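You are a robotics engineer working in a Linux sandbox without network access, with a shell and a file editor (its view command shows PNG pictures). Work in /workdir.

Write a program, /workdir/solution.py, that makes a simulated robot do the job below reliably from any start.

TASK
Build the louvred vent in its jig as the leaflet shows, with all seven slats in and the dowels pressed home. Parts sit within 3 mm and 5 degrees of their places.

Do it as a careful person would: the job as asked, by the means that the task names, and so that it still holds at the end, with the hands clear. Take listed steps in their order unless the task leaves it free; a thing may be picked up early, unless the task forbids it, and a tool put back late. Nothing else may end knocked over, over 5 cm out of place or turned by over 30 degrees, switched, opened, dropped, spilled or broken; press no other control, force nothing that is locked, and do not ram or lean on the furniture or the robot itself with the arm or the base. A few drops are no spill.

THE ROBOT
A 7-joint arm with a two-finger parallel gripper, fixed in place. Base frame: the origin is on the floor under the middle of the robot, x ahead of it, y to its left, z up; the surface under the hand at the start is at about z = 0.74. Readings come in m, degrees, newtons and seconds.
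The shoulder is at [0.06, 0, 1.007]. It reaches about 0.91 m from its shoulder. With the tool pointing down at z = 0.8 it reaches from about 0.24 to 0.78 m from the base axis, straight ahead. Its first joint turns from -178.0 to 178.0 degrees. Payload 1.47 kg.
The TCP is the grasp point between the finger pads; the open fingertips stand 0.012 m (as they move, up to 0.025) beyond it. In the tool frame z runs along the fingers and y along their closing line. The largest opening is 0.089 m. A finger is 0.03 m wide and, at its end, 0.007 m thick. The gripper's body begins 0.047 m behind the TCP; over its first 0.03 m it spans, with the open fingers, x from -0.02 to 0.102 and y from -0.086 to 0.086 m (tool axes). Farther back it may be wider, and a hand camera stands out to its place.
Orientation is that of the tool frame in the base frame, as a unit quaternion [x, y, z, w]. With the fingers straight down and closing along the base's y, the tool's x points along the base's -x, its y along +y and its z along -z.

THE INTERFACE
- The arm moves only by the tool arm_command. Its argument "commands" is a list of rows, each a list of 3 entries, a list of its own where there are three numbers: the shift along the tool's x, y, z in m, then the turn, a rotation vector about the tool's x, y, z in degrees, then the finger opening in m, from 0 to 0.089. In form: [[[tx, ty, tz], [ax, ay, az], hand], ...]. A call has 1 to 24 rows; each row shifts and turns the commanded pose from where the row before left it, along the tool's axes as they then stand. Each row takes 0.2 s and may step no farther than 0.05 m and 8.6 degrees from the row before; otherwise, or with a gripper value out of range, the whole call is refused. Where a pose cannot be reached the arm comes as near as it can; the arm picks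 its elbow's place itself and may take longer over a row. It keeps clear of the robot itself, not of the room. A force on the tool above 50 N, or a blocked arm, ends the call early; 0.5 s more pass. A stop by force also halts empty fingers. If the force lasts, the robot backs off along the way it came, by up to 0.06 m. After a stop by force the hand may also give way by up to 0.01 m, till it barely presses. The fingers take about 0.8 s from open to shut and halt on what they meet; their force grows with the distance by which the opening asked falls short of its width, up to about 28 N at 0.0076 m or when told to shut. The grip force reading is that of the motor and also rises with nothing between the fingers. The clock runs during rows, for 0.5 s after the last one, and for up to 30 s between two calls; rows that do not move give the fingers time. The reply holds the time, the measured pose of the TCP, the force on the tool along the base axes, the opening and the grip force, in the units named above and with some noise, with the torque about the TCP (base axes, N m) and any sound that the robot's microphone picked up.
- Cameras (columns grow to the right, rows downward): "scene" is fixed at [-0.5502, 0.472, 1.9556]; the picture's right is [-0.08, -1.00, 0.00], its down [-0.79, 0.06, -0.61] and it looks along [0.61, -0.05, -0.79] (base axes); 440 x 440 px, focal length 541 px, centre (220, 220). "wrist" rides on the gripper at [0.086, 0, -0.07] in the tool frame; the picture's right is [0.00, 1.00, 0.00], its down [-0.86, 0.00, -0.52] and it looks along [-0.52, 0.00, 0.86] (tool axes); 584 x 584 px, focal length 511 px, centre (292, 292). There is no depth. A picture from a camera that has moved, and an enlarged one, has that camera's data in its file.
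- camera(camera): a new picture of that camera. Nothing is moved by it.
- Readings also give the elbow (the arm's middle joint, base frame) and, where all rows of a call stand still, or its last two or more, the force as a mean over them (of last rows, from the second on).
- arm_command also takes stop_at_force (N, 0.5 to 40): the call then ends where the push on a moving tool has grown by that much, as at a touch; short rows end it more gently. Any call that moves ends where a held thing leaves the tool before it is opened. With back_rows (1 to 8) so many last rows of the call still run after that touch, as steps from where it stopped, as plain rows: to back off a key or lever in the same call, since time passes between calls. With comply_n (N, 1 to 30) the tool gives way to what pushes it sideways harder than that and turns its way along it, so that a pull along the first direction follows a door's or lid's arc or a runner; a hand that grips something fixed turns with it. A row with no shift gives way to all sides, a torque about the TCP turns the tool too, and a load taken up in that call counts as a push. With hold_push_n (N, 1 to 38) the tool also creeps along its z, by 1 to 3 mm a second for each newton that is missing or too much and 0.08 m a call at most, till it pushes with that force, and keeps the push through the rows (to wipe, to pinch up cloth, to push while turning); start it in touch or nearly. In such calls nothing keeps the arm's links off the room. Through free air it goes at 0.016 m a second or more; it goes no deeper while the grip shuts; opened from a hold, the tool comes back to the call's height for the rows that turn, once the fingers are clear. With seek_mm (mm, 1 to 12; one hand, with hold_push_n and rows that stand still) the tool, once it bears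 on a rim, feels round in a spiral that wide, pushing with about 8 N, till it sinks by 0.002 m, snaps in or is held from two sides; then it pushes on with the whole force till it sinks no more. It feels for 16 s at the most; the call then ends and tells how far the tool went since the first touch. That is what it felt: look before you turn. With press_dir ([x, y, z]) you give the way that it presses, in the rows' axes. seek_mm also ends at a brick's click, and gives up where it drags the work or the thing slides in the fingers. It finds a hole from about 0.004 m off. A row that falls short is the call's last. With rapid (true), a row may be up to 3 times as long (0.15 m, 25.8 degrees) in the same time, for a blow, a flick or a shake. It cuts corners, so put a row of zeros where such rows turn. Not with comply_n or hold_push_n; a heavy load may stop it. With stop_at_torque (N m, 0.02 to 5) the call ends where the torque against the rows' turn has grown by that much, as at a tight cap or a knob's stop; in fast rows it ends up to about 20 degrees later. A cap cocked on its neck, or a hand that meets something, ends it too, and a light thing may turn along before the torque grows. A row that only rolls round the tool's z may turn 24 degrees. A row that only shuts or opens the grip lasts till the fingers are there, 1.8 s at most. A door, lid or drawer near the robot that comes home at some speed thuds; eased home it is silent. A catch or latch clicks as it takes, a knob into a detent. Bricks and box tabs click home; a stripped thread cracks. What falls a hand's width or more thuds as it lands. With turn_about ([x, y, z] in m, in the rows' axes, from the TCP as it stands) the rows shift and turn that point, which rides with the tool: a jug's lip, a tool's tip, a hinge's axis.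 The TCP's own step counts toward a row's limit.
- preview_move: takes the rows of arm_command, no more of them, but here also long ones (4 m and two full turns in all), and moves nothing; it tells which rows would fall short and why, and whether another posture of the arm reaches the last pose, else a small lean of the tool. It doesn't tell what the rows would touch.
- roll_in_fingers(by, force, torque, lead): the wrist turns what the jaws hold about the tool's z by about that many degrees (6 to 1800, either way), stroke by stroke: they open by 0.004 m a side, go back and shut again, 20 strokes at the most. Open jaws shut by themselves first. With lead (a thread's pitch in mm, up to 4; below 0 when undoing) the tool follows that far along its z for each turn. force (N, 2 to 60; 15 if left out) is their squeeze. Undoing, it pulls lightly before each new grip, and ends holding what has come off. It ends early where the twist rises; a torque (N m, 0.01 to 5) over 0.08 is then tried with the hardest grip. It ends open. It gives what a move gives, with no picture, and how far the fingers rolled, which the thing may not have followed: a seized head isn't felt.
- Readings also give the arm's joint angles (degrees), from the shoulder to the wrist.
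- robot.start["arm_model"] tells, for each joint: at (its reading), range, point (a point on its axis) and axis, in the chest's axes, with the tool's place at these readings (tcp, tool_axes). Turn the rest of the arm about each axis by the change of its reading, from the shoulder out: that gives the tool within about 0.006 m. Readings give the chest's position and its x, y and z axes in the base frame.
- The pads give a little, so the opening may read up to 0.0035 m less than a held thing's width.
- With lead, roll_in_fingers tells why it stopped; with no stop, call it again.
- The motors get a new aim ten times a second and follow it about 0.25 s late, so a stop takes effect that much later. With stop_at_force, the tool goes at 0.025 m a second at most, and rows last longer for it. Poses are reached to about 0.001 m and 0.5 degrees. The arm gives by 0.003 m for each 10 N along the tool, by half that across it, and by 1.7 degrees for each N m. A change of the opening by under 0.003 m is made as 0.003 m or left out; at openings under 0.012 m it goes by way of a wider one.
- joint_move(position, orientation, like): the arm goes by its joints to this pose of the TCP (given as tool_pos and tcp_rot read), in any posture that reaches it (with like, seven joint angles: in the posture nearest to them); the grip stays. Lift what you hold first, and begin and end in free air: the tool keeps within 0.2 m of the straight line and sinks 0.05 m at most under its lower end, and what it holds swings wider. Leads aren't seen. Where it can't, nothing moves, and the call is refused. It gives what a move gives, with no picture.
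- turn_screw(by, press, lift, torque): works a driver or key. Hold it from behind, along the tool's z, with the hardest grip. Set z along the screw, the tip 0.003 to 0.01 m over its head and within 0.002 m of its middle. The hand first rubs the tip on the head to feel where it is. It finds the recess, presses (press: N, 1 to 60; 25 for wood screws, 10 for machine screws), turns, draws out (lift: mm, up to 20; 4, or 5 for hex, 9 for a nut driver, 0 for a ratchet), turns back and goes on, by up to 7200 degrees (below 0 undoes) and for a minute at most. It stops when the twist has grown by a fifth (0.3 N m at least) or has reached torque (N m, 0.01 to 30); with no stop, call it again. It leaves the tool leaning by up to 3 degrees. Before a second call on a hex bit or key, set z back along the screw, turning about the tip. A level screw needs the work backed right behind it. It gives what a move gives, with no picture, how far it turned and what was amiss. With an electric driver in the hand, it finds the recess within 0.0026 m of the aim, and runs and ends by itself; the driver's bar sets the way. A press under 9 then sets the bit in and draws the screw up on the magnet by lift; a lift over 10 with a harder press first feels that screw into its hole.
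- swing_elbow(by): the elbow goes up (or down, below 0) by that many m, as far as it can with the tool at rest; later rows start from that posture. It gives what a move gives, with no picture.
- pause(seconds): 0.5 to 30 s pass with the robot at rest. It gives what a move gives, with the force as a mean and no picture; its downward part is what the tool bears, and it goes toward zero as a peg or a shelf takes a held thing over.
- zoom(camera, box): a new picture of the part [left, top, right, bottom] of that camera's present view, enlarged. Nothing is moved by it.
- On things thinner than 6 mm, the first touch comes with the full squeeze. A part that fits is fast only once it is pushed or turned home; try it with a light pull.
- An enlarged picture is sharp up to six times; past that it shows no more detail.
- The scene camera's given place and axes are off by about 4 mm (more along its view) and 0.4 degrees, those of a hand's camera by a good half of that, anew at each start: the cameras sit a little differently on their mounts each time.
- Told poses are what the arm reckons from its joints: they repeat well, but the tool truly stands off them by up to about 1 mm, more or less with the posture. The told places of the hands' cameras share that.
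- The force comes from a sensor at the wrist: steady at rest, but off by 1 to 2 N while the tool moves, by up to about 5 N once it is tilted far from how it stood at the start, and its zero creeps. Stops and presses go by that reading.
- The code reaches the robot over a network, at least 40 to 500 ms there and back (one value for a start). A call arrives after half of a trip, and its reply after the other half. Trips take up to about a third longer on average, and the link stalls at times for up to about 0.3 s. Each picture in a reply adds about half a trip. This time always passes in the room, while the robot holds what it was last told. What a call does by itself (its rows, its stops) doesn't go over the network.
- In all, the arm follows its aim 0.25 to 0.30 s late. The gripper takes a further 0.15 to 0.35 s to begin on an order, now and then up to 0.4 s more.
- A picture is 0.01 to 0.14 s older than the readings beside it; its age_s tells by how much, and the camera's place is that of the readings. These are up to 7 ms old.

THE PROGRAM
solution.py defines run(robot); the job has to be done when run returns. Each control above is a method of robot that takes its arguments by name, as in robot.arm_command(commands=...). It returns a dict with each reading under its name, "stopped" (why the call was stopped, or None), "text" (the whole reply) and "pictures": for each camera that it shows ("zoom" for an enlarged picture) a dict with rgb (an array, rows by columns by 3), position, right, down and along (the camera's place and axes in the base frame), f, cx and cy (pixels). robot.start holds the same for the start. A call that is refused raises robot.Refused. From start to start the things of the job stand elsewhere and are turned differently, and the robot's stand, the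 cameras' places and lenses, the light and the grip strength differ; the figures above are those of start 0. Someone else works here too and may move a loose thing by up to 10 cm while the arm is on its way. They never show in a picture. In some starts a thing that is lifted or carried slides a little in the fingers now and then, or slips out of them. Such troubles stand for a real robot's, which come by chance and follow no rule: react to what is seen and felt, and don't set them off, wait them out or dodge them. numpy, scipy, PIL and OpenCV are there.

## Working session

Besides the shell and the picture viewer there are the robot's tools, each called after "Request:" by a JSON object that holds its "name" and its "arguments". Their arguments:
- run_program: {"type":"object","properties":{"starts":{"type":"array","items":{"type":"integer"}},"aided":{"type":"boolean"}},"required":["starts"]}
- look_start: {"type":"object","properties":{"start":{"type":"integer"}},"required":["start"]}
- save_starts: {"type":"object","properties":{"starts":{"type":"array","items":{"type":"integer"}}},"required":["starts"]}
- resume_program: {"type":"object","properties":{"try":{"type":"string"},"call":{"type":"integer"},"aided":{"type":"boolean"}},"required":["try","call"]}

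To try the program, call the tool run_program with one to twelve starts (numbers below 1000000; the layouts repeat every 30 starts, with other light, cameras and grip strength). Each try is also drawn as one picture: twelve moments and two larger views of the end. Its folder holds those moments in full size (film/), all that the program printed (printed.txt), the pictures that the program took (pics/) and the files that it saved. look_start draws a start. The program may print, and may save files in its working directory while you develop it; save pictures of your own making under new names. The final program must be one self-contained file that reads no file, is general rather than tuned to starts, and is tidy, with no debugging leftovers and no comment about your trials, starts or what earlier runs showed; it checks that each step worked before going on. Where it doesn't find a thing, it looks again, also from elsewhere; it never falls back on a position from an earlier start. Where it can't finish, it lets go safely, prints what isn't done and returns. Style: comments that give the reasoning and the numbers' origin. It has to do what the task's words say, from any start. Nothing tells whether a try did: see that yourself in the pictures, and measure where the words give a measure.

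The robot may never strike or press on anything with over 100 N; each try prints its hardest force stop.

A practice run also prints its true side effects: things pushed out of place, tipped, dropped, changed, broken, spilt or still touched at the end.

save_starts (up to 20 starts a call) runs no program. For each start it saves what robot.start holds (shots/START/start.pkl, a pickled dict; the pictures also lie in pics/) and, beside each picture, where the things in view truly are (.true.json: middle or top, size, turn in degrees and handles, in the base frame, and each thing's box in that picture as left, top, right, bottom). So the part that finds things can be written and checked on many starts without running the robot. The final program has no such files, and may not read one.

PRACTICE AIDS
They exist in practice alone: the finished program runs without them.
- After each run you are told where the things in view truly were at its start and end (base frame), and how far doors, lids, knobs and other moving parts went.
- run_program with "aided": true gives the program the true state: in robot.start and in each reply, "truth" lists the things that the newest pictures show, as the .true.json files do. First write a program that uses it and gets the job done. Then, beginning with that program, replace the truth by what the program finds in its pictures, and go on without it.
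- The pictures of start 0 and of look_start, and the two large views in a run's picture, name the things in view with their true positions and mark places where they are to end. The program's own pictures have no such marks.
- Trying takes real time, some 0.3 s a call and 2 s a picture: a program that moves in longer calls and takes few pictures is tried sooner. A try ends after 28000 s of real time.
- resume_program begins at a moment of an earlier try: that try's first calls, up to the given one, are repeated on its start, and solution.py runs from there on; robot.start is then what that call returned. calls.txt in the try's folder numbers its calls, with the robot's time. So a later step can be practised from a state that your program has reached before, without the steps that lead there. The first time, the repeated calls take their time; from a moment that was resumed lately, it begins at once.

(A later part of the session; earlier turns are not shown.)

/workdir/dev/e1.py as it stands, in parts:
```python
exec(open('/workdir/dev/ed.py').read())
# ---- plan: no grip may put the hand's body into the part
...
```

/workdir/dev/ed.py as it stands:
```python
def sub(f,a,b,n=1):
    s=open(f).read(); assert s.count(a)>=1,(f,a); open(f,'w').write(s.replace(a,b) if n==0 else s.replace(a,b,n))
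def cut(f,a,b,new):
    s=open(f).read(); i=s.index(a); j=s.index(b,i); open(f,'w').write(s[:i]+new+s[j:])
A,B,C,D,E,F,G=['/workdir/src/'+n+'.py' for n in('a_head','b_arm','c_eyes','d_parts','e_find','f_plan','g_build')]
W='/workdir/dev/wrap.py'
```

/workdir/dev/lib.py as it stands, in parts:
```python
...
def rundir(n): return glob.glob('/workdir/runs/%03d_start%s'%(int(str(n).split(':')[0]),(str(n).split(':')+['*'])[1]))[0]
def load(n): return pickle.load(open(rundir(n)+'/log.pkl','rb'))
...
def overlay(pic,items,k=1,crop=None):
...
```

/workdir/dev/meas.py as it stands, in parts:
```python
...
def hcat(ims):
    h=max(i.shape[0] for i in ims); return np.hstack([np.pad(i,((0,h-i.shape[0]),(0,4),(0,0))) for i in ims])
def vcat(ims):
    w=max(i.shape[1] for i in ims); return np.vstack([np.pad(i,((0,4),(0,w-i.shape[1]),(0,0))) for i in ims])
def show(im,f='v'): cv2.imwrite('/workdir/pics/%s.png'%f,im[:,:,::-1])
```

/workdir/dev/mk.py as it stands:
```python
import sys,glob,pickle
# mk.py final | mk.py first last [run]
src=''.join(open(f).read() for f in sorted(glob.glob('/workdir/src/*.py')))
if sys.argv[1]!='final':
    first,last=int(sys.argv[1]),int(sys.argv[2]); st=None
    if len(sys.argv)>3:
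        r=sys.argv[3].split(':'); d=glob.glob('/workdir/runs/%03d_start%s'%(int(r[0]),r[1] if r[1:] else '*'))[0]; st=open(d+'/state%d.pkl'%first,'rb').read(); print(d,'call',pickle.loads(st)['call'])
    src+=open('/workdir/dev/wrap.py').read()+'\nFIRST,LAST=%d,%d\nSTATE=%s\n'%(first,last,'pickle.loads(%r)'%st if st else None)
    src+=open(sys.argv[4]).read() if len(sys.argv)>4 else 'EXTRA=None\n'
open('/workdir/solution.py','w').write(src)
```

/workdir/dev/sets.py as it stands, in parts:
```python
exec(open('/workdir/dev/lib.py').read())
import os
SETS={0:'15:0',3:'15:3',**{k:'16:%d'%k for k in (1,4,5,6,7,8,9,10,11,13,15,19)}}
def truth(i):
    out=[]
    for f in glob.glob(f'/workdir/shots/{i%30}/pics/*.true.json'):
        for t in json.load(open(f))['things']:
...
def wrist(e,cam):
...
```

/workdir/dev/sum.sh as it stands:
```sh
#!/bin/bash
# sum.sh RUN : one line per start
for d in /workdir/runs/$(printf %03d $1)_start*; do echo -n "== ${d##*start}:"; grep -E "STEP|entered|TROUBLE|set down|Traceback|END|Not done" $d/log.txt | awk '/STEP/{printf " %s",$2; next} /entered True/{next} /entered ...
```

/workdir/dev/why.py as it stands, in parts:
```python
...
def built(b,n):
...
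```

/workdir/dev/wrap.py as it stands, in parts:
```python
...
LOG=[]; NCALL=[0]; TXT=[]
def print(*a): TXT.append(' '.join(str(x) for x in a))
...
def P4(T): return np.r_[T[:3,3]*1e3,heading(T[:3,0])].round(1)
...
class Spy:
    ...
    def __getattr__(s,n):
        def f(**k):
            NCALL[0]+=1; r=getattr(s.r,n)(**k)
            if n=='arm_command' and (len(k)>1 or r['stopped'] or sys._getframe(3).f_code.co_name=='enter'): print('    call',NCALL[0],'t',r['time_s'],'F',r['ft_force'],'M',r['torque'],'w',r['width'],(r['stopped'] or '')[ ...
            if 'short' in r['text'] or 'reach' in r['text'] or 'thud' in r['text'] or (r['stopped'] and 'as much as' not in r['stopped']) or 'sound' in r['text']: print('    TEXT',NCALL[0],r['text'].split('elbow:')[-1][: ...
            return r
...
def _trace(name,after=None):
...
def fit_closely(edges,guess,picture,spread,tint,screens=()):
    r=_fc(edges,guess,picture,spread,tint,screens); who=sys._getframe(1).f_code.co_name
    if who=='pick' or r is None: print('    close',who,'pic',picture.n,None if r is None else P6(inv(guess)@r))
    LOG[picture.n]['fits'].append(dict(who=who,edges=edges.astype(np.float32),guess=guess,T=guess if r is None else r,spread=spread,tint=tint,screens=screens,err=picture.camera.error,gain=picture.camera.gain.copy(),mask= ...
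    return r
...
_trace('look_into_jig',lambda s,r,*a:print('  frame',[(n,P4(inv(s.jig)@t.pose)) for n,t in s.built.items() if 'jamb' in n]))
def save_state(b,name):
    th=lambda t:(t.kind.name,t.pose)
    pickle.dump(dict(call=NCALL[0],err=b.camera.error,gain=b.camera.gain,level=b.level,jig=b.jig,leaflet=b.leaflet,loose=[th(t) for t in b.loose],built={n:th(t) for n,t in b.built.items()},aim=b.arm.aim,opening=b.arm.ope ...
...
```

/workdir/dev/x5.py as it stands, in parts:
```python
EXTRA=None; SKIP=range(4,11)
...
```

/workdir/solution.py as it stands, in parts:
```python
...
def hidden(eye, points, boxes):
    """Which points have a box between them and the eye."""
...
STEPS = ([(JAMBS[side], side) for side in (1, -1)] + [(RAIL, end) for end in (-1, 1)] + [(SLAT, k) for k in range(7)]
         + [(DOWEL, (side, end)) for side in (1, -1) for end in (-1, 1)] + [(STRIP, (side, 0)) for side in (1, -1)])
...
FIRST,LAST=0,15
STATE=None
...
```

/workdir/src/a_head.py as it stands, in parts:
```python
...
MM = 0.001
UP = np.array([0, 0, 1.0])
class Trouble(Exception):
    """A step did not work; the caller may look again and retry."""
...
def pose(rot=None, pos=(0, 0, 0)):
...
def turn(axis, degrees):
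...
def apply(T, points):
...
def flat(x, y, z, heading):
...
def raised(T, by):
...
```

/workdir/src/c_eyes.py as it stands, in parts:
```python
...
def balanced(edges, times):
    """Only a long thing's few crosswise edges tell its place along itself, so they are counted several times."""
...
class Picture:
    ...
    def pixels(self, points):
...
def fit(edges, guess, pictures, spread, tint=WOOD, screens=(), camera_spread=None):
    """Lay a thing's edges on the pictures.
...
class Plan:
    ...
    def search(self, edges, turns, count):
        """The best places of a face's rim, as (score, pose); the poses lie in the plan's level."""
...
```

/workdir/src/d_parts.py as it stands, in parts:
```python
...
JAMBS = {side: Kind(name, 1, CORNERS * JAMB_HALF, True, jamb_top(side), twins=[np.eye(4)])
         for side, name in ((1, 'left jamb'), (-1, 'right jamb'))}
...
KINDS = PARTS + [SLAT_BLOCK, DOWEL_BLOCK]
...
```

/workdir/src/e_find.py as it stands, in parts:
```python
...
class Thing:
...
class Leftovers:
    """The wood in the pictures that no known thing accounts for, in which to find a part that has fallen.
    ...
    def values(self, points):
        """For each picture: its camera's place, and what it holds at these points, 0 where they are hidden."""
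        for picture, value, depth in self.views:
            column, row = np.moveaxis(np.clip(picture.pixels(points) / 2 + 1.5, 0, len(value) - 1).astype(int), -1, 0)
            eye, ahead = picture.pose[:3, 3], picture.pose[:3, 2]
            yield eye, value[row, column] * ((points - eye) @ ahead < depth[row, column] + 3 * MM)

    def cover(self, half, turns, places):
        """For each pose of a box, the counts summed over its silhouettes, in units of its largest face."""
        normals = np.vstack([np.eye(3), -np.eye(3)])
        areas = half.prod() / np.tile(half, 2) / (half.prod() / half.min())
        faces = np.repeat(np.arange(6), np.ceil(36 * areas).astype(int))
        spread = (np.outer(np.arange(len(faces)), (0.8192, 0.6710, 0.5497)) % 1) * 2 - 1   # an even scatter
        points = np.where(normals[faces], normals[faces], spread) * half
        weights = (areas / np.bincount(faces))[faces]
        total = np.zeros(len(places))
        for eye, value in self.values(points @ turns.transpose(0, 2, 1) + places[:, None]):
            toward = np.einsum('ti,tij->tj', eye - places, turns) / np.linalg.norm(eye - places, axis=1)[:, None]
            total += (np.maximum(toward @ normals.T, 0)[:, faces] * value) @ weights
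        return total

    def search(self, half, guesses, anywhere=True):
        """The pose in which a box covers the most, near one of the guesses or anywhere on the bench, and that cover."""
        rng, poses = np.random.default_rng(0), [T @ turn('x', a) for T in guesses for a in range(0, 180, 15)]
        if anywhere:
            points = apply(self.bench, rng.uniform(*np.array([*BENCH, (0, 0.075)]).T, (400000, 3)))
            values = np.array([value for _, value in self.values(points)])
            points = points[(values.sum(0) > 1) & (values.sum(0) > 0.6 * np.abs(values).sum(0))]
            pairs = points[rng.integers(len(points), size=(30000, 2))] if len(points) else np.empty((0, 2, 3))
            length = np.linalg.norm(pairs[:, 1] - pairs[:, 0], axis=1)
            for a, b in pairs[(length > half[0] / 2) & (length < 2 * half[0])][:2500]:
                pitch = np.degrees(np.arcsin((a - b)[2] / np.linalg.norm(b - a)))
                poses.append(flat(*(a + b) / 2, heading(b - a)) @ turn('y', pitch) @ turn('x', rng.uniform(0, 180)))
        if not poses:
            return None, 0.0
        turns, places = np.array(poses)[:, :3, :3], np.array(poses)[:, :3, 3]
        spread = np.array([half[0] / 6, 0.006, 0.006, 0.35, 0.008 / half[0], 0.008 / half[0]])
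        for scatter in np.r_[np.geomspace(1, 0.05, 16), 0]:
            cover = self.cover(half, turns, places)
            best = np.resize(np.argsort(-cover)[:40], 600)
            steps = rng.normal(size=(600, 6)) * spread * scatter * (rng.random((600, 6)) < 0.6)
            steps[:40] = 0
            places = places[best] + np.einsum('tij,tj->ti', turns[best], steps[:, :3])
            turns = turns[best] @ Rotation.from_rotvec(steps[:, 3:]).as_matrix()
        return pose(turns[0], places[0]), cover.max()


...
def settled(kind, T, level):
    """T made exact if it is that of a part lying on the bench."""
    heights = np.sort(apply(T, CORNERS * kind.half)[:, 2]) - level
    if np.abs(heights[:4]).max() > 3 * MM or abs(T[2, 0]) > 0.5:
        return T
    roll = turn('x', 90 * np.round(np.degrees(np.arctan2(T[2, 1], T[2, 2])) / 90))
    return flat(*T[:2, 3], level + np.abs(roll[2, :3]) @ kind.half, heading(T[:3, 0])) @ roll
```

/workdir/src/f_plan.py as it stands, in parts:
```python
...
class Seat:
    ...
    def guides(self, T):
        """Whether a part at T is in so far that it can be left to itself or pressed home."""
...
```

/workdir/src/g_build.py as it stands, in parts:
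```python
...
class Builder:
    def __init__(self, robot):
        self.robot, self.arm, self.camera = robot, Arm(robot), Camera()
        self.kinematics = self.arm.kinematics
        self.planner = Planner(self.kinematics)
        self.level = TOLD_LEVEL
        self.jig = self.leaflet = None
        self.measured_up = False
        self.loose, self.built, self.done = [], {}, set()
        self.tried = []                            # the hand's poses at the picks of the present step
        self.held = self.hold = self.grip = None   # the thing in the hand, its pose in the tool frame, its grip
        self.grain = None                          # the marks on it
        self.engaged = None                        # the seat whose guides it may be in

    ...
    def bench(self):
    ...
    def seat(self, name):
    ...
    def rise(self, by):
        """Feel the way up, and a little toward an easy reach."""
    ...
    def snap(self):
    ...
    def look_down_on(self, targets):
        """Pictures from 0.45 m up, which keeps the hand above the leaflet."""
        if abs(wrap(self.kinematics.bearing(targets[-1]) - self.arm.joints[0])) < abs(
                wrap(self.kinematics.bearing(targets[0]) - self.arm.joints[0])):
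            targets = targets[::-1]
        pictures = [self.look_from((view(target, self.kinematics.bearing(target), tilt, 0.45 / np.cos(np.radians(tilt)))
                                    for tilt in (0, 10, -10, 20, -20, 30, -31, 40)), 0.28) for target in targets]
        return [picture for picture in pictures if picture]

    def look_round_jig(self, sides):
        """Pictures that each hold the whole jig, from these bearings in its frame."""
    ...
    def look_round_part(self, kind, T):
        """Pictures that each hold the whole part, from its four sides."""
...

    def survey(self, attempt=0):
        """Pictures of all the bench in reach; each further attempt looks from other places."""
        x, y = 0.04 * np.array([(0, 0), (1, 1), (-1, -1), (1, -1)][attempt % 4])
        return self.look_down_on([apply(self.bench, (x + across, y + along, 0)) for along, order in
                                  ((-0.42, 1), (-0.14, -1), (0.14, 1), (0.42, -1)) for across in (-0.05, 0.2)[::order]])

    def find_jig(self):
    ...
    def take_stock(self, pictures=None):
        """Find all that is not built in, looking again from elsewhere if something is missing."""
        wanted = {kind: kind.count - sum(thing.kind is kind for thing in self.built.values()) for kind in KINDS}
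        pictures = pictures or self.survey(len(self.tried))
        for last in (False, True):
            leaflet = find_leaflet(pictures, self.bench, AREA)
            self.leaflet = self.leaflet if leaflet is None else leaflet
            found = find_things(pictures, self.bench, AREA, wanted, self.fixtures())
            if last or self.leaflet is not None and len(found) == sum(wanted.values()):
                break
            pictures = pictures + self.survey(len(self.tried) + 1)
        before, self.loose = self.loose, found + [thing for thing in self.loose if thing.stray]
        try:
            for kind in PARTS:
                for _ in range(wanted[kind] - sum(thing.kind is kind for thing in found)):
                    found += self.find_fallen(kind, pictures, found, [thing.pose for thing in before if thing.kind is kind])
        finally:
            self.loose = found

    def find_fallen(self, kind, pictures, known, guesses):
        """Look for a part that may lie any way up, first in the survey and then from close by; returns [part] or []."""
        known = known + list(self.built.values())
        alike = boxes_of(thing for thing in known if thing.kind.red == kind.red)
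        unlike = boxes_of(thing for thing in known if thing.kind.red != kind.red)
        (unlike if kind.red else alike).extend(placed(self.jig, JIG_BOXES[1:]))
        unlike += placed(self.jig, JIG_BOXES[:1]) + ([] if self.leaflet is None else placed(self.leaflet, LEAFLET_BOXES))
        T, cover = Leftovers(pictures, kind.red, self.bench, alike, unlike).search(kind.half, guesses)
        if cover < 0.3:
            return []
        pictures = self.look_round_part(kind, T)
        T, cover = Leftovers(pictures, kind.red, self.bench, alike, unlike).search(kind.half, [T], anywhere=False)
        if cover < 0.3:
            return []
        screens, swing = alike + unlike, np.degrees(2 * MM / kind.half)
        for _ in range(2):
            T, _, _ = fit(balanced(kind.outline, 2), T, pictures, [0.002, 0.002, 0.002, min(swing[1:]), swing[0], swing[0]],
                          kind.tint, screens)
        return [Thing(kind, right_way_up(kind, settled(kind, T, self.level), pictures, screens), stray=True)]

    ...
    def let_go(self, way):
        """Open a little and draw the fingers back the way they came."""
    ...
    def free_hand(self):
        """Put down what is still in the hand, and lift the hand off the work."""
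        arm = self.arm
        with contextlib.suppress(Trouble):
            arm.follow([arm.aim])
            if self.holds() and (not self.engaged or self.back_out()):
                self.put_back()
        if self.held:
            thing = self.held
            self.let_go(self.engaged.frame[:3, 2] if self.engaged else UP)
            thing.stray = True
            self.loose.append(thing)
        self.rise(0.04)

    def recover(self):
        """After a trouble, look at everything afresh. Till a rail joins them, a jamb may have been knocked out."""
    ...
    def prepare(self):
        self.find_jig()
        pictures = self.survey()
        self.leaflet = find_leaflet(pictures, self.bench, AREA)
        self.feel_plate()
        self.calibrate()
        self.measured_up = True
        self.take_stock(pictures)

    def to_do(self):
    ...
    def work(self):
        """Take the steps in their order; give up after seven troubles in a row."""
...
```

```bash
cd /workdir && cat > dev/e2.py <<'EOF'
exec(open('/workdir/dev/ed.py').read())
sub(G,'''    def survey(self, attempt=0):
        """Pictures of all the bench in reach; each further attempt looks from other places."""
        x, y = 0.04 * np.array([(0, 0), (1, 1), (-1, -1), (1, -1)][attempt % 4])
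        return self.look_down_on([apply(self.bench, (x + across, y + along, 0)) for along, order in
                                  ((-0.42, 1), (-0.14, -1), (0.14, 1), (0.42, -1)) for across in (-0.05, 0.2)[::order]])
''','''    def survey(self):
        """Pictures of all the bench in reach, each time from other places."""
        x, y = next(self.survey_shifts)
        return self.look_down_on([apply(self.bench, (x + across, y + along, 0)) for along, order in
                                  ((-0.42, 1), (-0.14, -1), (0.14, 1), (0.42, -1)) for across in (-0.05, 0.2)[::order]])
''')
sub(G,'''                                    for tilt in (0, 10, -10, 20, -20, 30, -31, 40)), 0.28) for target in targets]
        return''','''                                    for tilt in (0, 10, -10, 20, -20, 30, -31, 40)), 0.28) for target in targets]
        if not any(pictures):
            raise Trouble('the hand cannot get over the bench')
        return''')
sub(G,"self.survey(len(self.tried))","self.survey()")
sub(G,"self.survey(len(self.tried) + 1)","self.survey()")
sub(G,"        self.measured_up = False\n","        self.measured_up = False\n        self.survey_shifts = itertools.cycle([(0, 0), (0.04, 0.04), (-0.04, -0.04), (0.04, -0.04)])\n")
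sub(G,'''        pictures = self.look_round_part(kind, T)
        T, cover = Leftovers(pictures, kind.red, self.bench, alike, unlike).search(kind.half, [T], anywhere=False)
        if cover < 0.3:
            return []
''','''        pictures = pictures + self.look_round_part(kind, T)
        T, cover = Leftovers(pictures, kind.red, self.bench, alike, unlike).search(kind.half, [T], anywhere=False)
        if cover < 0.5:
            return []
''')
sub(G,'''            thing = self.held
            self.let_go(self.engaged.frame[:3, 2] if self.engaged else UP)
            thing.stray = True
            self.loose.append(thing)
''','''            thing, seat = self.held, self.engaged
            self.let_go(seat.frame[:3, 2] if seat else UP)
            if not seat:   # till it is seen, take it to have fallen straight down
                thing.pose = raised(thing.pose, self.level - apply(thing.pose, thing.kind.points)[:, 2].min())
            thing.stray = True
            self.loose.append(thing)
''')
s=open(W).read(); i=s.index('def save_state(')
s=s[:i]+'''_trace('find_fallen',lambda s,r,k,*a:print('FALLEN',k.name,[(P4(t.pose),t.pose[2,:3].round(2)) for t in r]))
_ls=Leftovers.search
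def _search(s,half,guesses,anywhere=True):
    r=_ls(s,half,guesses,anywhere); print('    leftovers',len(s.views),'pics cover %.2f'%r[1],None if r[0] is None else (P4(r[0]),r[0][2,:3].round(2))); return r
Leftovers.search=_search
_trace('stage',lambda s,r,t,c,axis,seat=None:print('  stage axis',axis,'onward' if seat else 'open',r,len(c)))
_trace('drag',lambda s,r,*a:print('  dragged'))
_trace('bear',lambda s,r,seat,home,idle,force,until:print('    bear',force,'left %.1f'%(r*1e3),'felt',(np.array(s.arm.reply['ft_force'])-idle).round(1)))
def save_state(b,name):
    th=lambda t:(t.kind.name,t.pose,t.stray)
    pickle.dump(dict(call=NCALL[0],err=b.camera.error,gain=b.camera.gain,level=b.level,jig=b.jig,leaflet=b.leaflet,loose=[th(t) for t in b.loose],built={n:th(t) for n,t in b.built.items()},aim=b.arm.aim,opening=b.arm.opening,model=MODEL[0]),open(name,'wb'))
def load_state(b,d):
    K={k.name:k for k in KINDS}; th=lambda t:Thing(K[t[0]],*t[1:])
    b.camera.error,b.level,b.jig,b.leaflet=d['err'],d['level'],d['jig'],d['leaflet']; b.loose=[th(t) for t in d['loose']]; b.built={n:th(t) for n,t in d['built'].items()}
    b.camera.gain=d['gain']; b.measured_up=True; b.done=set(b.built)
    b.arm.aim,b.arm.opening=d['aim'],d['opening']; NCALL[0]=d['call']
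MODEL=[None]; SKIP=(); NAMES=list(STEPS); T0=time.time(); NTR=[0]
Builder.to_do=lambda s:[n for i,n in enumerate(NAMES) if n not in s.done and FIRST<=i<LAST and i not in SKIP]
_bi=Builder.build_in
def _build_in(s,name):
    i=NAMES.index(name); save_state(s,'state%d.pkl'%i if not os.path.exists('state%d.pkl'%i) else 'state%d_%d.pkl'%(i,NTR[0])); print('STEP',i,name,'call',NCALL[0],'t',s.arm.reply['time_s'],'real',round(time.time()-T0)); _bi(s,name)
Builder.build_in=_build_in
_rec=Builder.recover
def _recover(s):
    NTR[0]+=1; print('  recover call',NCALL[0],'w',s.arm.reply['width'],P4(s.arm.measured)); s.robot.camera(camera='scene'); s.snap(); _rec(s)
Builder.recover=_recover
import os
def run(robot):
    robot=Spy(robot)
    if STATE: robot.start={**robot.start,**STATE['model']}
    MODEL[0]={k:robot.start[k] for k in('arm_model','chest position')}
    b=Builder(robot)
    try:
        if STATE: load_state(b,STATE)
        if EXTRA: EXTRA(b)
        b.work()
        if b.to_do(): print('Not done',b.to_do()[0]); b.free_hand(); b.rise(0.1)
        save_state(b,'state%d.pkl'%LAST); print('END call',NCALL[0],'t',b.arm.reply['time_s'],'real',round(time.time()-T0))
    except Exception: print(traceback.format_exc())
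    pickle.dump(LOG,open('log.pkl','wb')); open('log.txt','w').write('\\n'.join(TXT)+'\\n')
    builtins.print('; '.join(t[:70] if t[:3]!='Tra' else t[-120:] for t in TXT if t[:3] in('Tro','Tra','END','Not'))[:600])
'''
s=s.replace("if who=='pick' or r is None","if who=='see_part' or r is None")
s=s.replace("if n=='arm_command' and (len(k)>1","if n=='arm_command' and (len(k)>1")
open(W,'w').write(s)
open('/workdir/dev/sum.sh','w').write('''#!/bin/bash
# sum.sh RUN : one line per start
for d in /workdir/runs/$(printf %03d $1)_start*; do echo -n "== ${d##*start}:"; grep -E "^STEP|entered|^Trouble|set down|Traceback|^END|^Not done|^FALLEN|dragged" $d/log.txt | awk '/^STEP/{printf " %s",$2; next} /entered True/{next} /entered False/{printf "x"; next} /set down/{printf "d"; next} /dragged/{printf "g"; next} /^FALLEN/{printf "F"; next} /^END/{printf " END %s",$5; next} {s=$0; sub(/Trouble: (the )?/,"",s); printf "[%s]", substr(s,1,60)}'; echo; done
''')
EOF
python dev/e2.py && for k in 2 3 9; do echo == $k; grep -nE "TROUBLE|STOCK|JIG" runs/023_start$k/log.txt | cut -c1-200; python - <<EOF
import pickle
L=pickle.load(open('/workdir/runs/023_start$k/log.pkl','rb')); print([(i,e['call']) for i,e in enumerate(L)][:50])
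EOF
done
```

```text
== 2
19:JIG [450.4  59.3 752.3  -0.2] cam [ 0.24 -1.25  1.39  0.04 -0.02  0.09]
20:STOCK [('cover strip', 441, 447, 747, 2), ('right jamb', 487, 515, 763, 5), ('cover strip', 410, 364, 747, 9), ('left jamb', 412, 221, 763, -8), ('end rail', 340, -163, 763, 97), ('end rail', 285, 
28:TROUBLE the part slipped out of the fingers call 42 w 0.0 [418.5 208.4 855.3  -6.9]
46:STOCK [('cover strip', 441, 447, 747, 2), ('cover strip', 410, 364, 747, 9), ('right jamb', 487, 515, 763, 5), ('end rail', 340, -163, 763, 97), ('end rail', 284, -209, 763, 98), ('dowel block', 47
47:TROUBLE no left jamb is to be found call 87 w 0.0883 [ 420.   489.3 1086.8   53.6]
65:STOCK [('cover strip', 441, 447, 747, 2), ('cover strip', 410, 364, 747, 9), ('right jamb', 487, 515, 763, 5), ('end rail', 340, -164, 763, 97), ('end rail', 284, -210, 763, 98), ('dowel block', 47
66:TROUBLE no left jamb is to be found call 130 w 0.0883 [ 419.6  489.  1086.9   53.6]
84:STOCK [('cover strip', 441, 447, 747, 2), ('cover strip', 410, 364, 747, 9), ('right jamb', 487, 515, 763, 5), ('end rail', 340, -163, 763, 97), ('end rail', 284, -209, 763, 98), ('dowel block', 47
85:TROUBLE no left jamb is to be found call 172 w 0.0883 [ 420.1  489.  1086.5   53.7]
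103:STOCK [('cover strip', 441, 447, 747, 2), ('cover strip', 410, 364, 747, 9), ('right jamb', 487, 515, 763, 5), ('end rail', 340, -163, 763, 97), ('end rail', 284, -209, 763, 98), ('dowel block', 4
[(0, 0), (1, 4), (2, 6), (3, 9), (4, 11), (5, 14), (6, 16), (7, 18), (8, 21), (9, 28), (10, 31), (11, 34), (12, 37), (13, 44), (14, 51), (15, 53), (16, 56), (17, 58), (18, 61), (19, 63), (20, 65), (21, 68), (22, 70), (23, 72), (24, 75), (25, 77), (26, 80), (27, 82), (28, 84), (29, 87), (30, 89), (31, 94), (32, 96), (33, 99), (34, 101), (35, 104), (36, 106), (37, 108), (38, 111), (39, 113), (40, 115), (41, 118), (42, 120), (43, 123), (44, 125), (45, 127), (46, 130), (47, 132), (48, 137), (49, 139)]
== 3
19:JIG [346.  361.  752.3  45.5] cam [ 0.16  0.47 -2.45  0.1   0.14  0.09]
20:STOCK [('cover strip', 28, 728, 747, 178), ('cover strip', 173, 629, 747, -137), ('left jamb', 238, 487, 763, -141), ('end rail', 540, 1, 763, 120), ('end rail', 405, 95, 763, 87), ('right jamb', 2
48:TROUBLE the part slipped out of the fingers call 61 w 0.0 [211.1 548.  870.9  49.2]
66:STOCK [('cover strip', 27, 728, 747, 178), ('cover strip', 172, 631, 747, -138), ('end rail', 540, 0, 763, 119), ('end rail', 405, 94, 763, 87), ('dowel block', 644, 99, 750, 45), ('slat', 560, 210
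67:TROUBLE no right jamb is to be found call 103 w 0.0887 [  13.2  639.5 1086.6   93.7]
85:STOCK [('cover strip', 28, 728, 747, 178), ('cover strip', 172, 631, 747, -138), ('end rail', 540, 0, 763, 119), ('end rail', 406, 94, 763, 86), ('dowel block', 644, 99, 750, 46), ('slat', 537, 190
86:TROUBLE no right jamb is to be found call 142 w 0.0887 [  13.   638.9 1086.7   94.3]
104:STOCK [('cover strip', 27, 728, 747, 178), ('cover strip', 172, 631, 747, -138), ('end rail', 540, 1, 763, 120), ('end rail', 405, 94, 763, 87), ('dowel block', 644, 99, 750, 46), ('slat', 537, 19
105:TROUBLE no right jamb is to be found call 182 w 0.0887 [  13.7  638.9 1086.6   94. ]
123:STOCK [('cover strip', 27, 728, 747, 178), ('cover strip', 172, 631, 747, -138), ('end rail', 540, 1, 763, 120), ('end rail', 405, 94, 763, 87), ('dowel block', 644, 98, 750, 46), ('slat', 537, 19
[(0, 0), (1, 3), (2, 6), (3, 8), (4, 10), (5, 13), (6, 15), (7, 17), (8, 19), (9, 26), (10, 28), (11, 31), (12, 35), (13, 42), (14, 46), (15, 53), (16, 56), (17, 63), (18, 70), (19, 72), (20, 74), (21, 76), (22, 78), (23, 80), (24, 83), (25, 85), (26, 87), (27, 89), (28, 91), (29, 93), (30, 97), (31, 99), (32, 101), (33, 103), (34, 105), (35, 109), (36, 111), (37, 113), (38, 115), (39, 117), (40, 119), (41, 122), (42, 124), (43, 126), (44, 128), (45, 131), (46, 133), (47, 136), (48, 138), (49, 140)]
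== 9
19:JIG [274.4 501.4 751.3  44.9] cam [-2.32 -1.5   0.41  0.16 -0.13  0.06]
20:STOCK [('cover strip', 40, 737, 746, 48), ('cover strip', -22, 769, 746, -137), ('left jamb', 181, 609, 762, 43), ('end rail', 329, 271, 762, 114), ('end rail', 558, 90, 762, -138), ('right jamb', 
44:TROUBLE the right jamb is not where it was call 51 w 0.0889 [ 77.9 677.7 847.9  39.2]
54:STOCK [('cover strip', -23, 768, 746, -137), ('cover strip', 40, 737, 746, 48), ('end rail', 329, 271, 762, 114), ('end rail', 558, 90, 762, -138), ('right jamb', 57, 613, 762, 40), ('dowel block',
61:TROUBLE the part slipped out of the fingers call 82 w 0.0 [332.4 443.  821.8  44.8]
79:STOCK [('cover strip', -23, 769, 746, -137), ('cover strip', 40, 737, 746, 48), ('end rail', 329, 271, 762, 114), ('end rail', 558, 90, 762, -138), ('dowel block', 571, 241, 749, 45), ('slat', 414,
80:TROUBLE no right jamb is to be found call 125 w 0.0889 [ -43.7  723.1 1080.5   98.2]
98:STOCK [('cover strip', -23, 768, 746, -137), ('cover strip', 40, 738, 746, 48), ('end rail', 329, 271, 762, 114), ('end rail', 558, 90, 762, -138), ('dowel block', 572, 240, 749, 45), ('slat', 441,
99:TROUBLE no right jamb is to be found call 165 w 0.0889 [ -43.   722.7 1080.8   98.1]
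117:STOCK [('cover strip', -23, 768, 746, -137), ('cover strip', 40, 737, 746, 48), ('end rail', 329, 271, 762, 114), ('end rail', 558, 90, 762, -138), ('dowel block', 572, 240, 749, 45), ('slat', 413
[(0, 0), (1, 4), (2, 6), (3, 9), (4, 11), (5, 14), (6, 16), (7, 18), (8, 20), (9, 26), (10, 28), (11, 30), (12, 34), (13, 40), (14, 44), (15, 48), (16, 51), (17, 53), (18, 58), (19, 60), (20, 62), (21, 64), (22, 67), (23, 69), (24, 71), (25, 73), (26, 76), (27, 84), (28, 91), (29, 94), (30, 96), (31, 98), (32, 101), (33, 103), (34, 105), (35, 107), (36, 109), (37, 111), (38, 113), (39, 115), (40, 118), (41, 120), (42, 123), (43, 125), (44, 127), (45, 131), (46, 133), (47, 135), (48, 137), (49, 139)]
```

```bash
cd /workdir && cat > dev/f1.py <<'EOF'
exec(open('/workdir/dev/sets.py').read())
def builder(run,state):
    d=pickle.load(open(rundir(run)+'/state%s.pkl'%state,'rb'))
    class R: start={**d['model'],'tcp_rot':[0,1,0,0],'tool_pos':[.3,0,1]}
    b=Builder(R()); K={k.name:k for k in KINDS}; th=lambda t:Thing(K[t[0]],*t[1:])
    b.camera.error,b.level,b.jig,b.leaflet=d['err'],d['level'],d['jig'],d['leaflet']; b.loose=[th(t) for t in d['loose']]; b.built={n:th(t) for n,t in d['built'].items()}
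    b.camera.gain=d['gain']; return b
if __name__=='__main__' and len(sys.argv)>1:
  _ls=Leftovers.search
  def _search(s,half,guesses,anywhere=True):
    r=_ls(s,half,guesses,anywhere); print('    leftovers',len(s.views),'pics cover %.2f'%r[1],None if r[0] is None else (P4(r[0]),r[0][2,:3].round(2))); return r
  Leftovers.search=_search
  ims=[]
  for run,state,idx in eval(sys.argv[1]):
    b=builder(run,state); L=load(run); pics=[wrist(L[i],b.camera) for i in idx]
    b.survey=lambda:[]; b.look_round_part=lambda k,T:[]
    t=time.time(); b.take_stock(pics); print(run,'%.1f s'%(time.time()-t),len(b.loose))
    for th in b.loose:
        if th.stray:
            print('  ',th.kind.name,P4(th.pose),th.pose[2,:3].round(2),[n for n in STEPS if STEPS[n][0] is th.kind and 'jamb' in n and b.seat(n).guides(th.pose)])
            p=min(pics,key=lambda p:np.linalg.norm(p.pixels(th.pose[:3,3])-292)); ims.append(overlay(p,[(th.kind.outline,th.pose)]))
  show(hcat(ims))
EOF
OMP_NUM_THREADS=1 python dev/f1.py "[('23:2',0,range(14,30)),('23:3',1,range(18,34)),('23:9',1,range(29,45))]"; grep -h "jamb" runs/023_start{2,3,9}/*.txt | grep -iE "end|true" | cut -c1-200 | head
```

```text
    leftovers 16 pics cover 4.49 (array([409.87, 267.17, 741.77, 171.39]), array([0.07, 0.98, 0.18]))
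    leftovers 16 pics cover 4.49 (array([409.95, 267.75, 741.89, 171.29]), array([0.08, 0.98, 0.21]))
23:2 27.9 s 19
   left jamb [411.53 268.17 742.52 170.97] [0.08 0.97 0.21] []
    leftovers 16 pics cover 5.75 (array([180.95, 575.91, 743.39,  41.69]), array([-0.06,  0.83,  0.55]))
    leftovers 16 pics cover 5.77 (array([180.91, 575.95, 743.31,  41.49]), array([-0.07,  0.83,  0.56]))
23:3 27.6 s 18
   right jamb [ 176.97  573.68  747.57 -137.7 ] [ 0.07 -0.88  0.48] []
    leftovers 16 pics cover 2.54 (array([ 342.88,  448.42,  740.64, -134.6 ]), array([0.01, 0.48, 0.87]))
    leftovers 16 pics cover 2.55 (array([ 343.05,  448.26,  740.77, -133.62]), array([-0.  ,  0.5 ,  0.87]))
23:9 27.5 s 18
   right jamb [ 344.37  448.03  741.87 -134.7 ] [-0.    0.44  0.9 ] []
STOCK [('cover strip', 441, 447, 747, 2), ('right jamb', 487, 515, 763, 5), ('cover strip', 410, 364, 747, 9), ('left jamb', 412, 221, 763, -8), ('end rail', 340, -163, 763, 97), ('end rail', 285, -21
STOCK [('cover strip', 441, 447, 747, 2), ('cover strip', 410, 364, 747, 9), ('right jamb', 487, 515, 763, 5), ('end rail', 340, -163, 763, 97), ('end rail', 284, -209, 763, 98), ('dowel block', 476, 
STOCK [('cover strip', 441, 447, 747, 2), ('cover strip', 410, 364, 747, 9), ('right jamb', 487, 515, 763, 5), ('end rail', 340, -164, 763, 97), ('end rail', 284, -210, 763, 98), ('dowel block', 476, 
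STOCK [('cover strip', 441, 447, 747, 2), ('cover strip', 410, 364, 747, 9), ('right jamb', 487, 515, 763, 5), ('end rail', 340, -163, 763, 97), ('end rail', 284, -209, 763, 98), ('dowel block', 475, 
STOCK [('cover strip', 441, 447, 747, 2), ('cover strip', 410, 364, 747, 9), ('right jamb', 487, 515, 763, 5), ('end rail', 340, -163, 763, 97), ('end rail', 284, -209, 763, 98), ('dowel block', 476, 
TROUBLE the part slipped out of the fingers call 42 w 0.0 [418.5 208.4; TROUBLE no left jamb is to be found call 87 w 0.0883 [ 420.   489.3 10; TROUBLE no left jamb is to be found call 130 w 0.0883 [ 
STOCK [('cover strip', 28, 728, 747, 178), ('cover strip', 173, 629, 747, -137), ('left jamb', 238, 487, 763, -141), ('end rail', 540, 1, 763, 120), ('end rail', 405, 95, 763, 87), ('right jamb', 202,
TROUBLE the part slipped out of the fingers call 61 w 0.0 [211.1 548. ; TROUBLE no right jamb is to be found call 103 w 0.0887 [  13.2  639.5 ; TROUBLE no right jamb is to be found call 142 w 0.0887 [
STOCK [('cover strip', 40, 737, 746, 48), ('cover strip', -22, 769, 746, -137), ('left jamb', 181, 609, 762, 43), ('end rail', 329, 271, 762, 114), ('end rail', 558, 90, 762, -138), ('right jamb', 78,
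STOCK [('cover strip', -23, 768, 746, -137), ('cover strip', 40, 737, 746, 48), ('end rail', 329, 271, 762, 114), ('end rail', 558, 90, 762, -138), ('right jamb', 57, 613, 762, 40), ('dowel block', 57
```

```bash
cd /workdir && cat > dev/f2.py <<'EOF'
exec(open('/workdir/dev/f1.py').read().split("if __name__")[0])
ims=[]
for run,state,idx,T in [('23:2',0,range(14,30),flat(.4115,.268,.752,171)@turn('x',90)),('23:9',1,range(29,45),flat(.340,.445,.774,45))]:
    b=builder(run,state); L=load(run); pics=[wrist(L[i],b.camera) for i in idx]
    lo=Leftovers(pics,True,b.bench,[],[])
    row=[]
    for p,v,d in sorted(lo.views,key=lambda v:np.linalg.norm(v[0].pixels(T[:3,3])-292))[:2]:
        row+=[cv2.resize(overlay(p,[(JAMBS[1].outline,T)]),(400,400)),cv2.resize(np.dstack([(v*100+120).astype(np.uint8)]*3),(400,400))]
    ims.append(hcat(row))
show(vcat(ims))
EOF
OMP_NUM_THREADS=1 python dev/f2.py
```

```text
(no output)
```

View /workdir/pics/v.png

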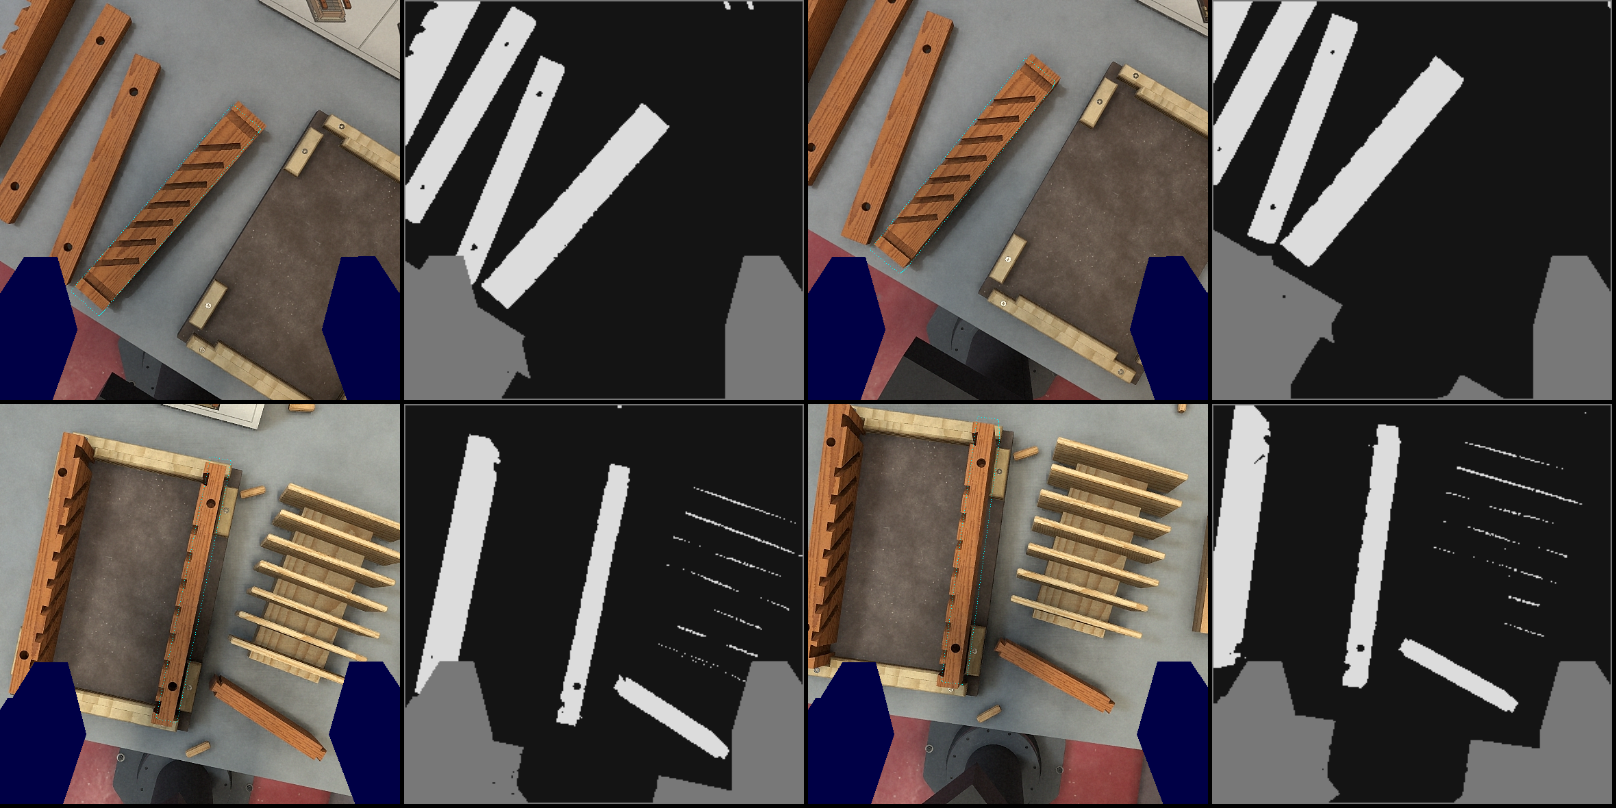

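```bash
cd /workdir && cat > dev/e3.py <<'EOF'
exec(open('/workdir/dev/ed.py').read())
sub(E,'''        """For each pose of a box, the counts summed over its silhouettes, in units of its largest face."""''',
'''        """For each pose of a box, the counts summed over its silhouettes; its largest face, 0.45 m off, makes one."""''')
sub(E,'''            toward = np.einsum('ti,tij->tj', eye - places, turns) / np.linalg.norm(eye - places, axis=1)[:, None]
            total += (np.maximum(toward @ normals.T, 0)[:, faces] * value) @ weights
''','''            toward = np.einsum('ti,tij->tj', eye - places, turns)
            shown = (np.maximum(toward @ normals.T - np.tile(half, 2), 0)[:, faces] * value)
            total += (shown * (0.45 / depth) ** 2 / depth) @ weights
''')
sub(E,"for eye, value in self.values(points @ turns","for eye, depth, value in self.values(points @ turns")
sub(E,'''        """For each picture: its camera's place, and what it holds at these points, 0 where they are hidden."""
        for picture, value, depth in self.views:''','''        """For each picture: its camera's place, the points' depths, and their counts, 0 where they are hidden."""
        for picture, value, free in self.views:''')
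sub(E,'''            eye, ahead = picture.pose[:3, 3], picture.pose[:3, 2]
            yield eye, value[row, column] * ((points - eye) @ ahead < depth[row, column] + 3 * MM)
''','''            eye = picture.pose[:3, 3]
            depth = np.maximum((points - eye) @ picture.pose[:3, 2], 0.05)
            yield eye, depth, value[row, column] * (depth < free[row, column] + 3 * MM)
''')
sub(E,"[value for _, value in self.values(points)]","[value for *_, value in self.values(points)]")
sub(E,'''            cover = self.cover(half, turns, places)
''','''            places[:, 2] = np.maximum(places[:, 2], self.bench[2, 3] + np.abs(turns[:, 2]) @ half)
            cover = self.cover(half, turns, places)
''')
EOF
python dev/e3.py; OMP_NUM_THREADS=1 python dev/f1.py "[('23:2',0,range(14,30)),('23:3',1,range(18,34)),('23:9',1,range(29,45))]"
```

```text
    leftovers 16 pics cover 5.38 (array([418.6 , 264.54, 756.01, 172.33]), array([-0.01,  1.  ,  0.06]))
    leftovers 16 pics cover 5.39 (array([418.6 , 264.54, 756.06, 171.8 ]), array([-0.  ,  1.  ,  0.06]))
23:2 28.5 s 19
   left jamb [419.02 265.79 752.3   -9.46] [ 0. -1.  0.] []
    leftovers 16 pics cover 6.65 (array([ 169.51,  564.95,  760.99, -138.42]), array([ 0.03,  0.99, -0.12]))
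    leftovers 16 pics cover 6.67 (array([ 169.51,  564.95,  760.97, -138.42]), array([ 0.03,  0.99, -0.12]))
23:3 26.4 s 18
   right jamb [ 170.39  564.11  758.14 -138.18] [ 0.04 -1.   -0.05] []
    leftovers 16 pics cover 3.22 (array([325.13, 436.9 , 772.67,  44.92]), array([0.03, 0.24, 0.97]))
    leftovers 16 pics cover 3.25 (array([324.64, 437.51, 773.31,  44.94]), array([0.02, 0.27, 0.96]))
23:9 24.6 s 18
   right jamb [ 325.27  436.97  774.99 -135.08] [-0.01 -0.02  1.  ] []
```

```bash
cd /workdir && ls runs/023_start9 | head -30; grep -il "truly" runs/023_start9/* 2>/dev/null; ls runs/023_start9/pics | tail -4
```

```text
calls.txt
film
film.png
log.pkl
log.txt
pics
printed.txt
solution.py
state0.pkl
state1.pkl
state17.pkl
runs/023_start9/solution.py
233_wrist.json
233_wrist.png
236_wrist.json
236_wrist.png
```

View /workdir/pics/v.png

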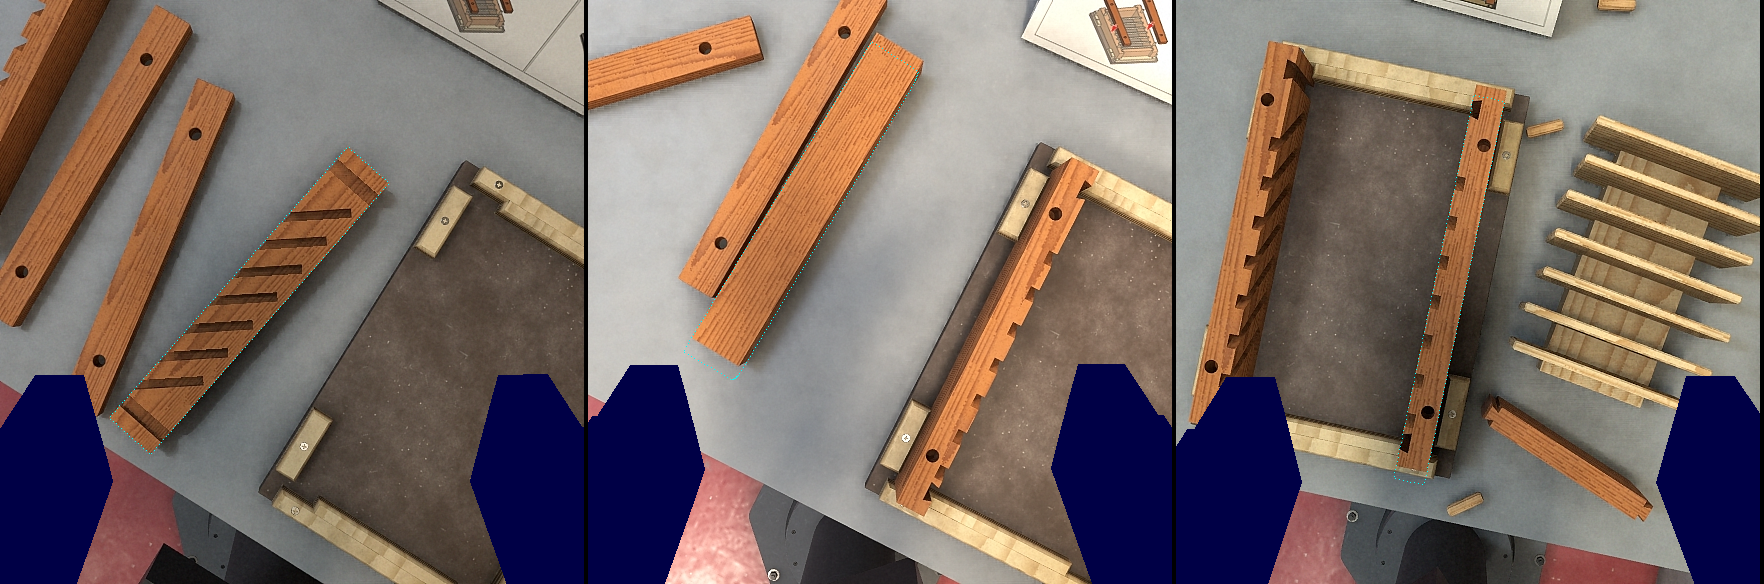

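```bash
cd /workdir && cat > dev/e4.py <<'EOF'
exec(open('/workdir/dev/ed.py').read())
sub(E,"def cover(self, half, turns, places):","def cover(self, half, turns, places, samples):")
sub(E,"np.ceil(36 * areas)","np.ceil(samples * areas)")
sub(E,'''            cover = self.cover(half, turns, places)
            best = np.resize(np.argsort(-cover)[:40], 600)
            steps = rng.normal(size=(600, 6)) * spread * scatter * (rng.random((600, 6)) < 0.6)
            steps[:40] = 0
''','''            cover = self.cover(half, turns, places, 36 if scatter > 0.4 else 200)
            count = 600 if scatter > 0.5 else 200
            best = np.resize(np.argsort(-cover)[:count // 15], count)
            steps = rng.normal(size=(count, 6)) * spread * scatter * (rng.random((count, 6)) < 0.6)
            steps[:count // 15] = 0
''')
sub(G,"T, _, _ = fit(balanced(kind.outline, 2), T, pictures, [0.002, 0.002, 0.002, min(swing[1:]), swing[0], swing[0]],","T, _, _ = fit(balanced(kind.outline, 4), T, pictures, [0.004, 0.002, 0.002, min(swing[1:]), swing[0], swing[0]],")
EOF
python dev/e4.py; OMP_NUM_THREADS=1 python dev/f1.py "[('23:2',0,range(14,30)),('23:3',1,range(18,34)),('23:9',1,range(29,45))]"
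```

```text
    leftovers 16 pics cover 4.68 (array([419.87, 265.37, 754.97, 170.62]), array([-0.01,  1.  ,  0.03]))
    leftovers 16 pics cover 4.66 (array([419.86, 265.24, 754.86, 170.62]), array([-0.01,  1.  ,  0.02]))
23:2 25.4 s 19
   left jamb [418.99 265.8  752.3   -9.42] [ 0. -1.  0.] []
    leftovers 16 pics cover 6.03 (array([ 179.12,  573.36,  753.38, -139.39]), array([-0.  ,  1.  ,  0.03]))
    leftovers 16 pics cover 6.02 (array([ 176.06,  571.72,  755.99, -138.85]), array([ 0.01,  0.99, -0.12]))
23:3 24.6 s 18
   right jamb [ 178.7   572.57  754.67 -138.59] [ 0.01 -1.   -0.03] []
    leftovers 16 pics cover 2.62 (array([332.78, 444.05, 770.94,  45.17]), array([-0.,  0.,  1.]))
    leftovers 16 pics cover 2.62 (array([332.68, 444.22, 772.66,  45.27]), array([-0.02,  0.  ,  1.  ]))
23:9 24.1 s 18
   right jamb [332.48 443.95 773.46  44.9 ] [-0.01  0.    1.  ] ['right jamb']
```

```bash
cd /workdir && python - <<'EOF'
exec(open('/workdir/dev/ed.py').read())
sub(E,"if np.abs(heights[:4]).max() > 3 * MM or abs(T[2, 0]) > 0.5:","if np.abs(heights[:4]).max() > 5 * MM or abs(T[2, 0]) > 0.5:   # the thinnest thing that it could rest on has 7 mm")
EOF
cat > dev/x6.py <<'EOF'
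def EXTRA(b):
    b.arm.aim=b.arm.measured; b.arm.opening=0.03; b.recover()
EOF
python dev/mk.py 0 1 23:2 dev/x6.py
```

```text
/workdir/runs/023_start2 call 34
```

Request:
{"name": "resume_program", "arguments": {"try": "023_start2", "call": 42}}

```text
start 2: the program ran to its end; ended at 296 s after 87 calls; force stops 0; side effects: none; picture: runs/026_start2/film.png
truly, at the start (base frame, m): jamb middle [0.411, 0.221, 0.763], turned 172.0 degrees; end rail middle [0.283, -0.209, 0.763], turned -172.0 degrees; cover strip middle [0.41, 0.365, 0.747], turned 9.0 degrees; jamb middle [0.486, 0.516, 0.763], turned -175.0 degrees; end rail middle [0.339, -0.163, 0.763], turned 7.0 degrees; cover strip middle [0.44, 0.447, 0.747], turned 2.0 degrees; slat middle [0.585, -0.178, 0.773], turned -87.0 degrees; slat middle [0.554, -0.181, 0.773], turned -87.0 degrees; slat middle [0.523, -0.179, 0.773], turned -87.0 degrees; slat middle [0.492, -0.182, 0.773], turned -87.0 degrees; slat middle [0.461, -0.186, 0.773], turned -87.0 degrees; slat middle [0.43, -0.183, 0.773], turned -87.0 degrees; slat middle [0.399, -0.187, 0.773], turned -87.0 degrees; dowel middle [0.372, -0.345, 0.745], turned -161.0 degrees; slat block middle [0.492, -0.182, 0.752], turned -87.0 degrees; leaflet middle [0.804, 0.11, 0.873], turned -87.0 degrees
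truly, at the end (base frame, m): jamb middle [0.451, 0.142, 0.775], turned 180.0 degrees; end rail middle [0.283, -0.209, 0.763], turned -172.0 degrees; cover strip middle [0.41, 0.365, 0.747], turned 9.0 degrees; jamb middle [0.486, 0.516, 0.763], turned -175.0 degrees; end rail middle [0.339, -0.163, 0.763], turned 7.0 degrees; cover strip middle [0.44, 0.447, 0.747], turned 2.0 degrees; slat middle [0.585, -0.178, 0.773], turned -87.0 degrees; slat middle [0.554, -0.181, 0.773], turned -87.0 degrees; slat middle [0.523, -0.179, 0.773], turned -87.0 degrees; slat middle [0.492, -0.182, 0.773], turned -87.0 degrees; slat middle [0.461, -0.186, 0.773], turned -87.0 degrees; slat middle [0.43, -0.183, 0.773], turned -87.0 degrees; slat middle [0.399, -0.187, 0.773], turned -87.0 degrees; dowel middle [0.372, -0.345, 0.745], turned -161.0 degrees; leaflet middle [0.804, 0.11, 0.873], turned -87.0 degrees; slat block middle [0.492, -0.182, 0.752], turned -87.0 degrees
END call 121 t 295.5 real 282
```

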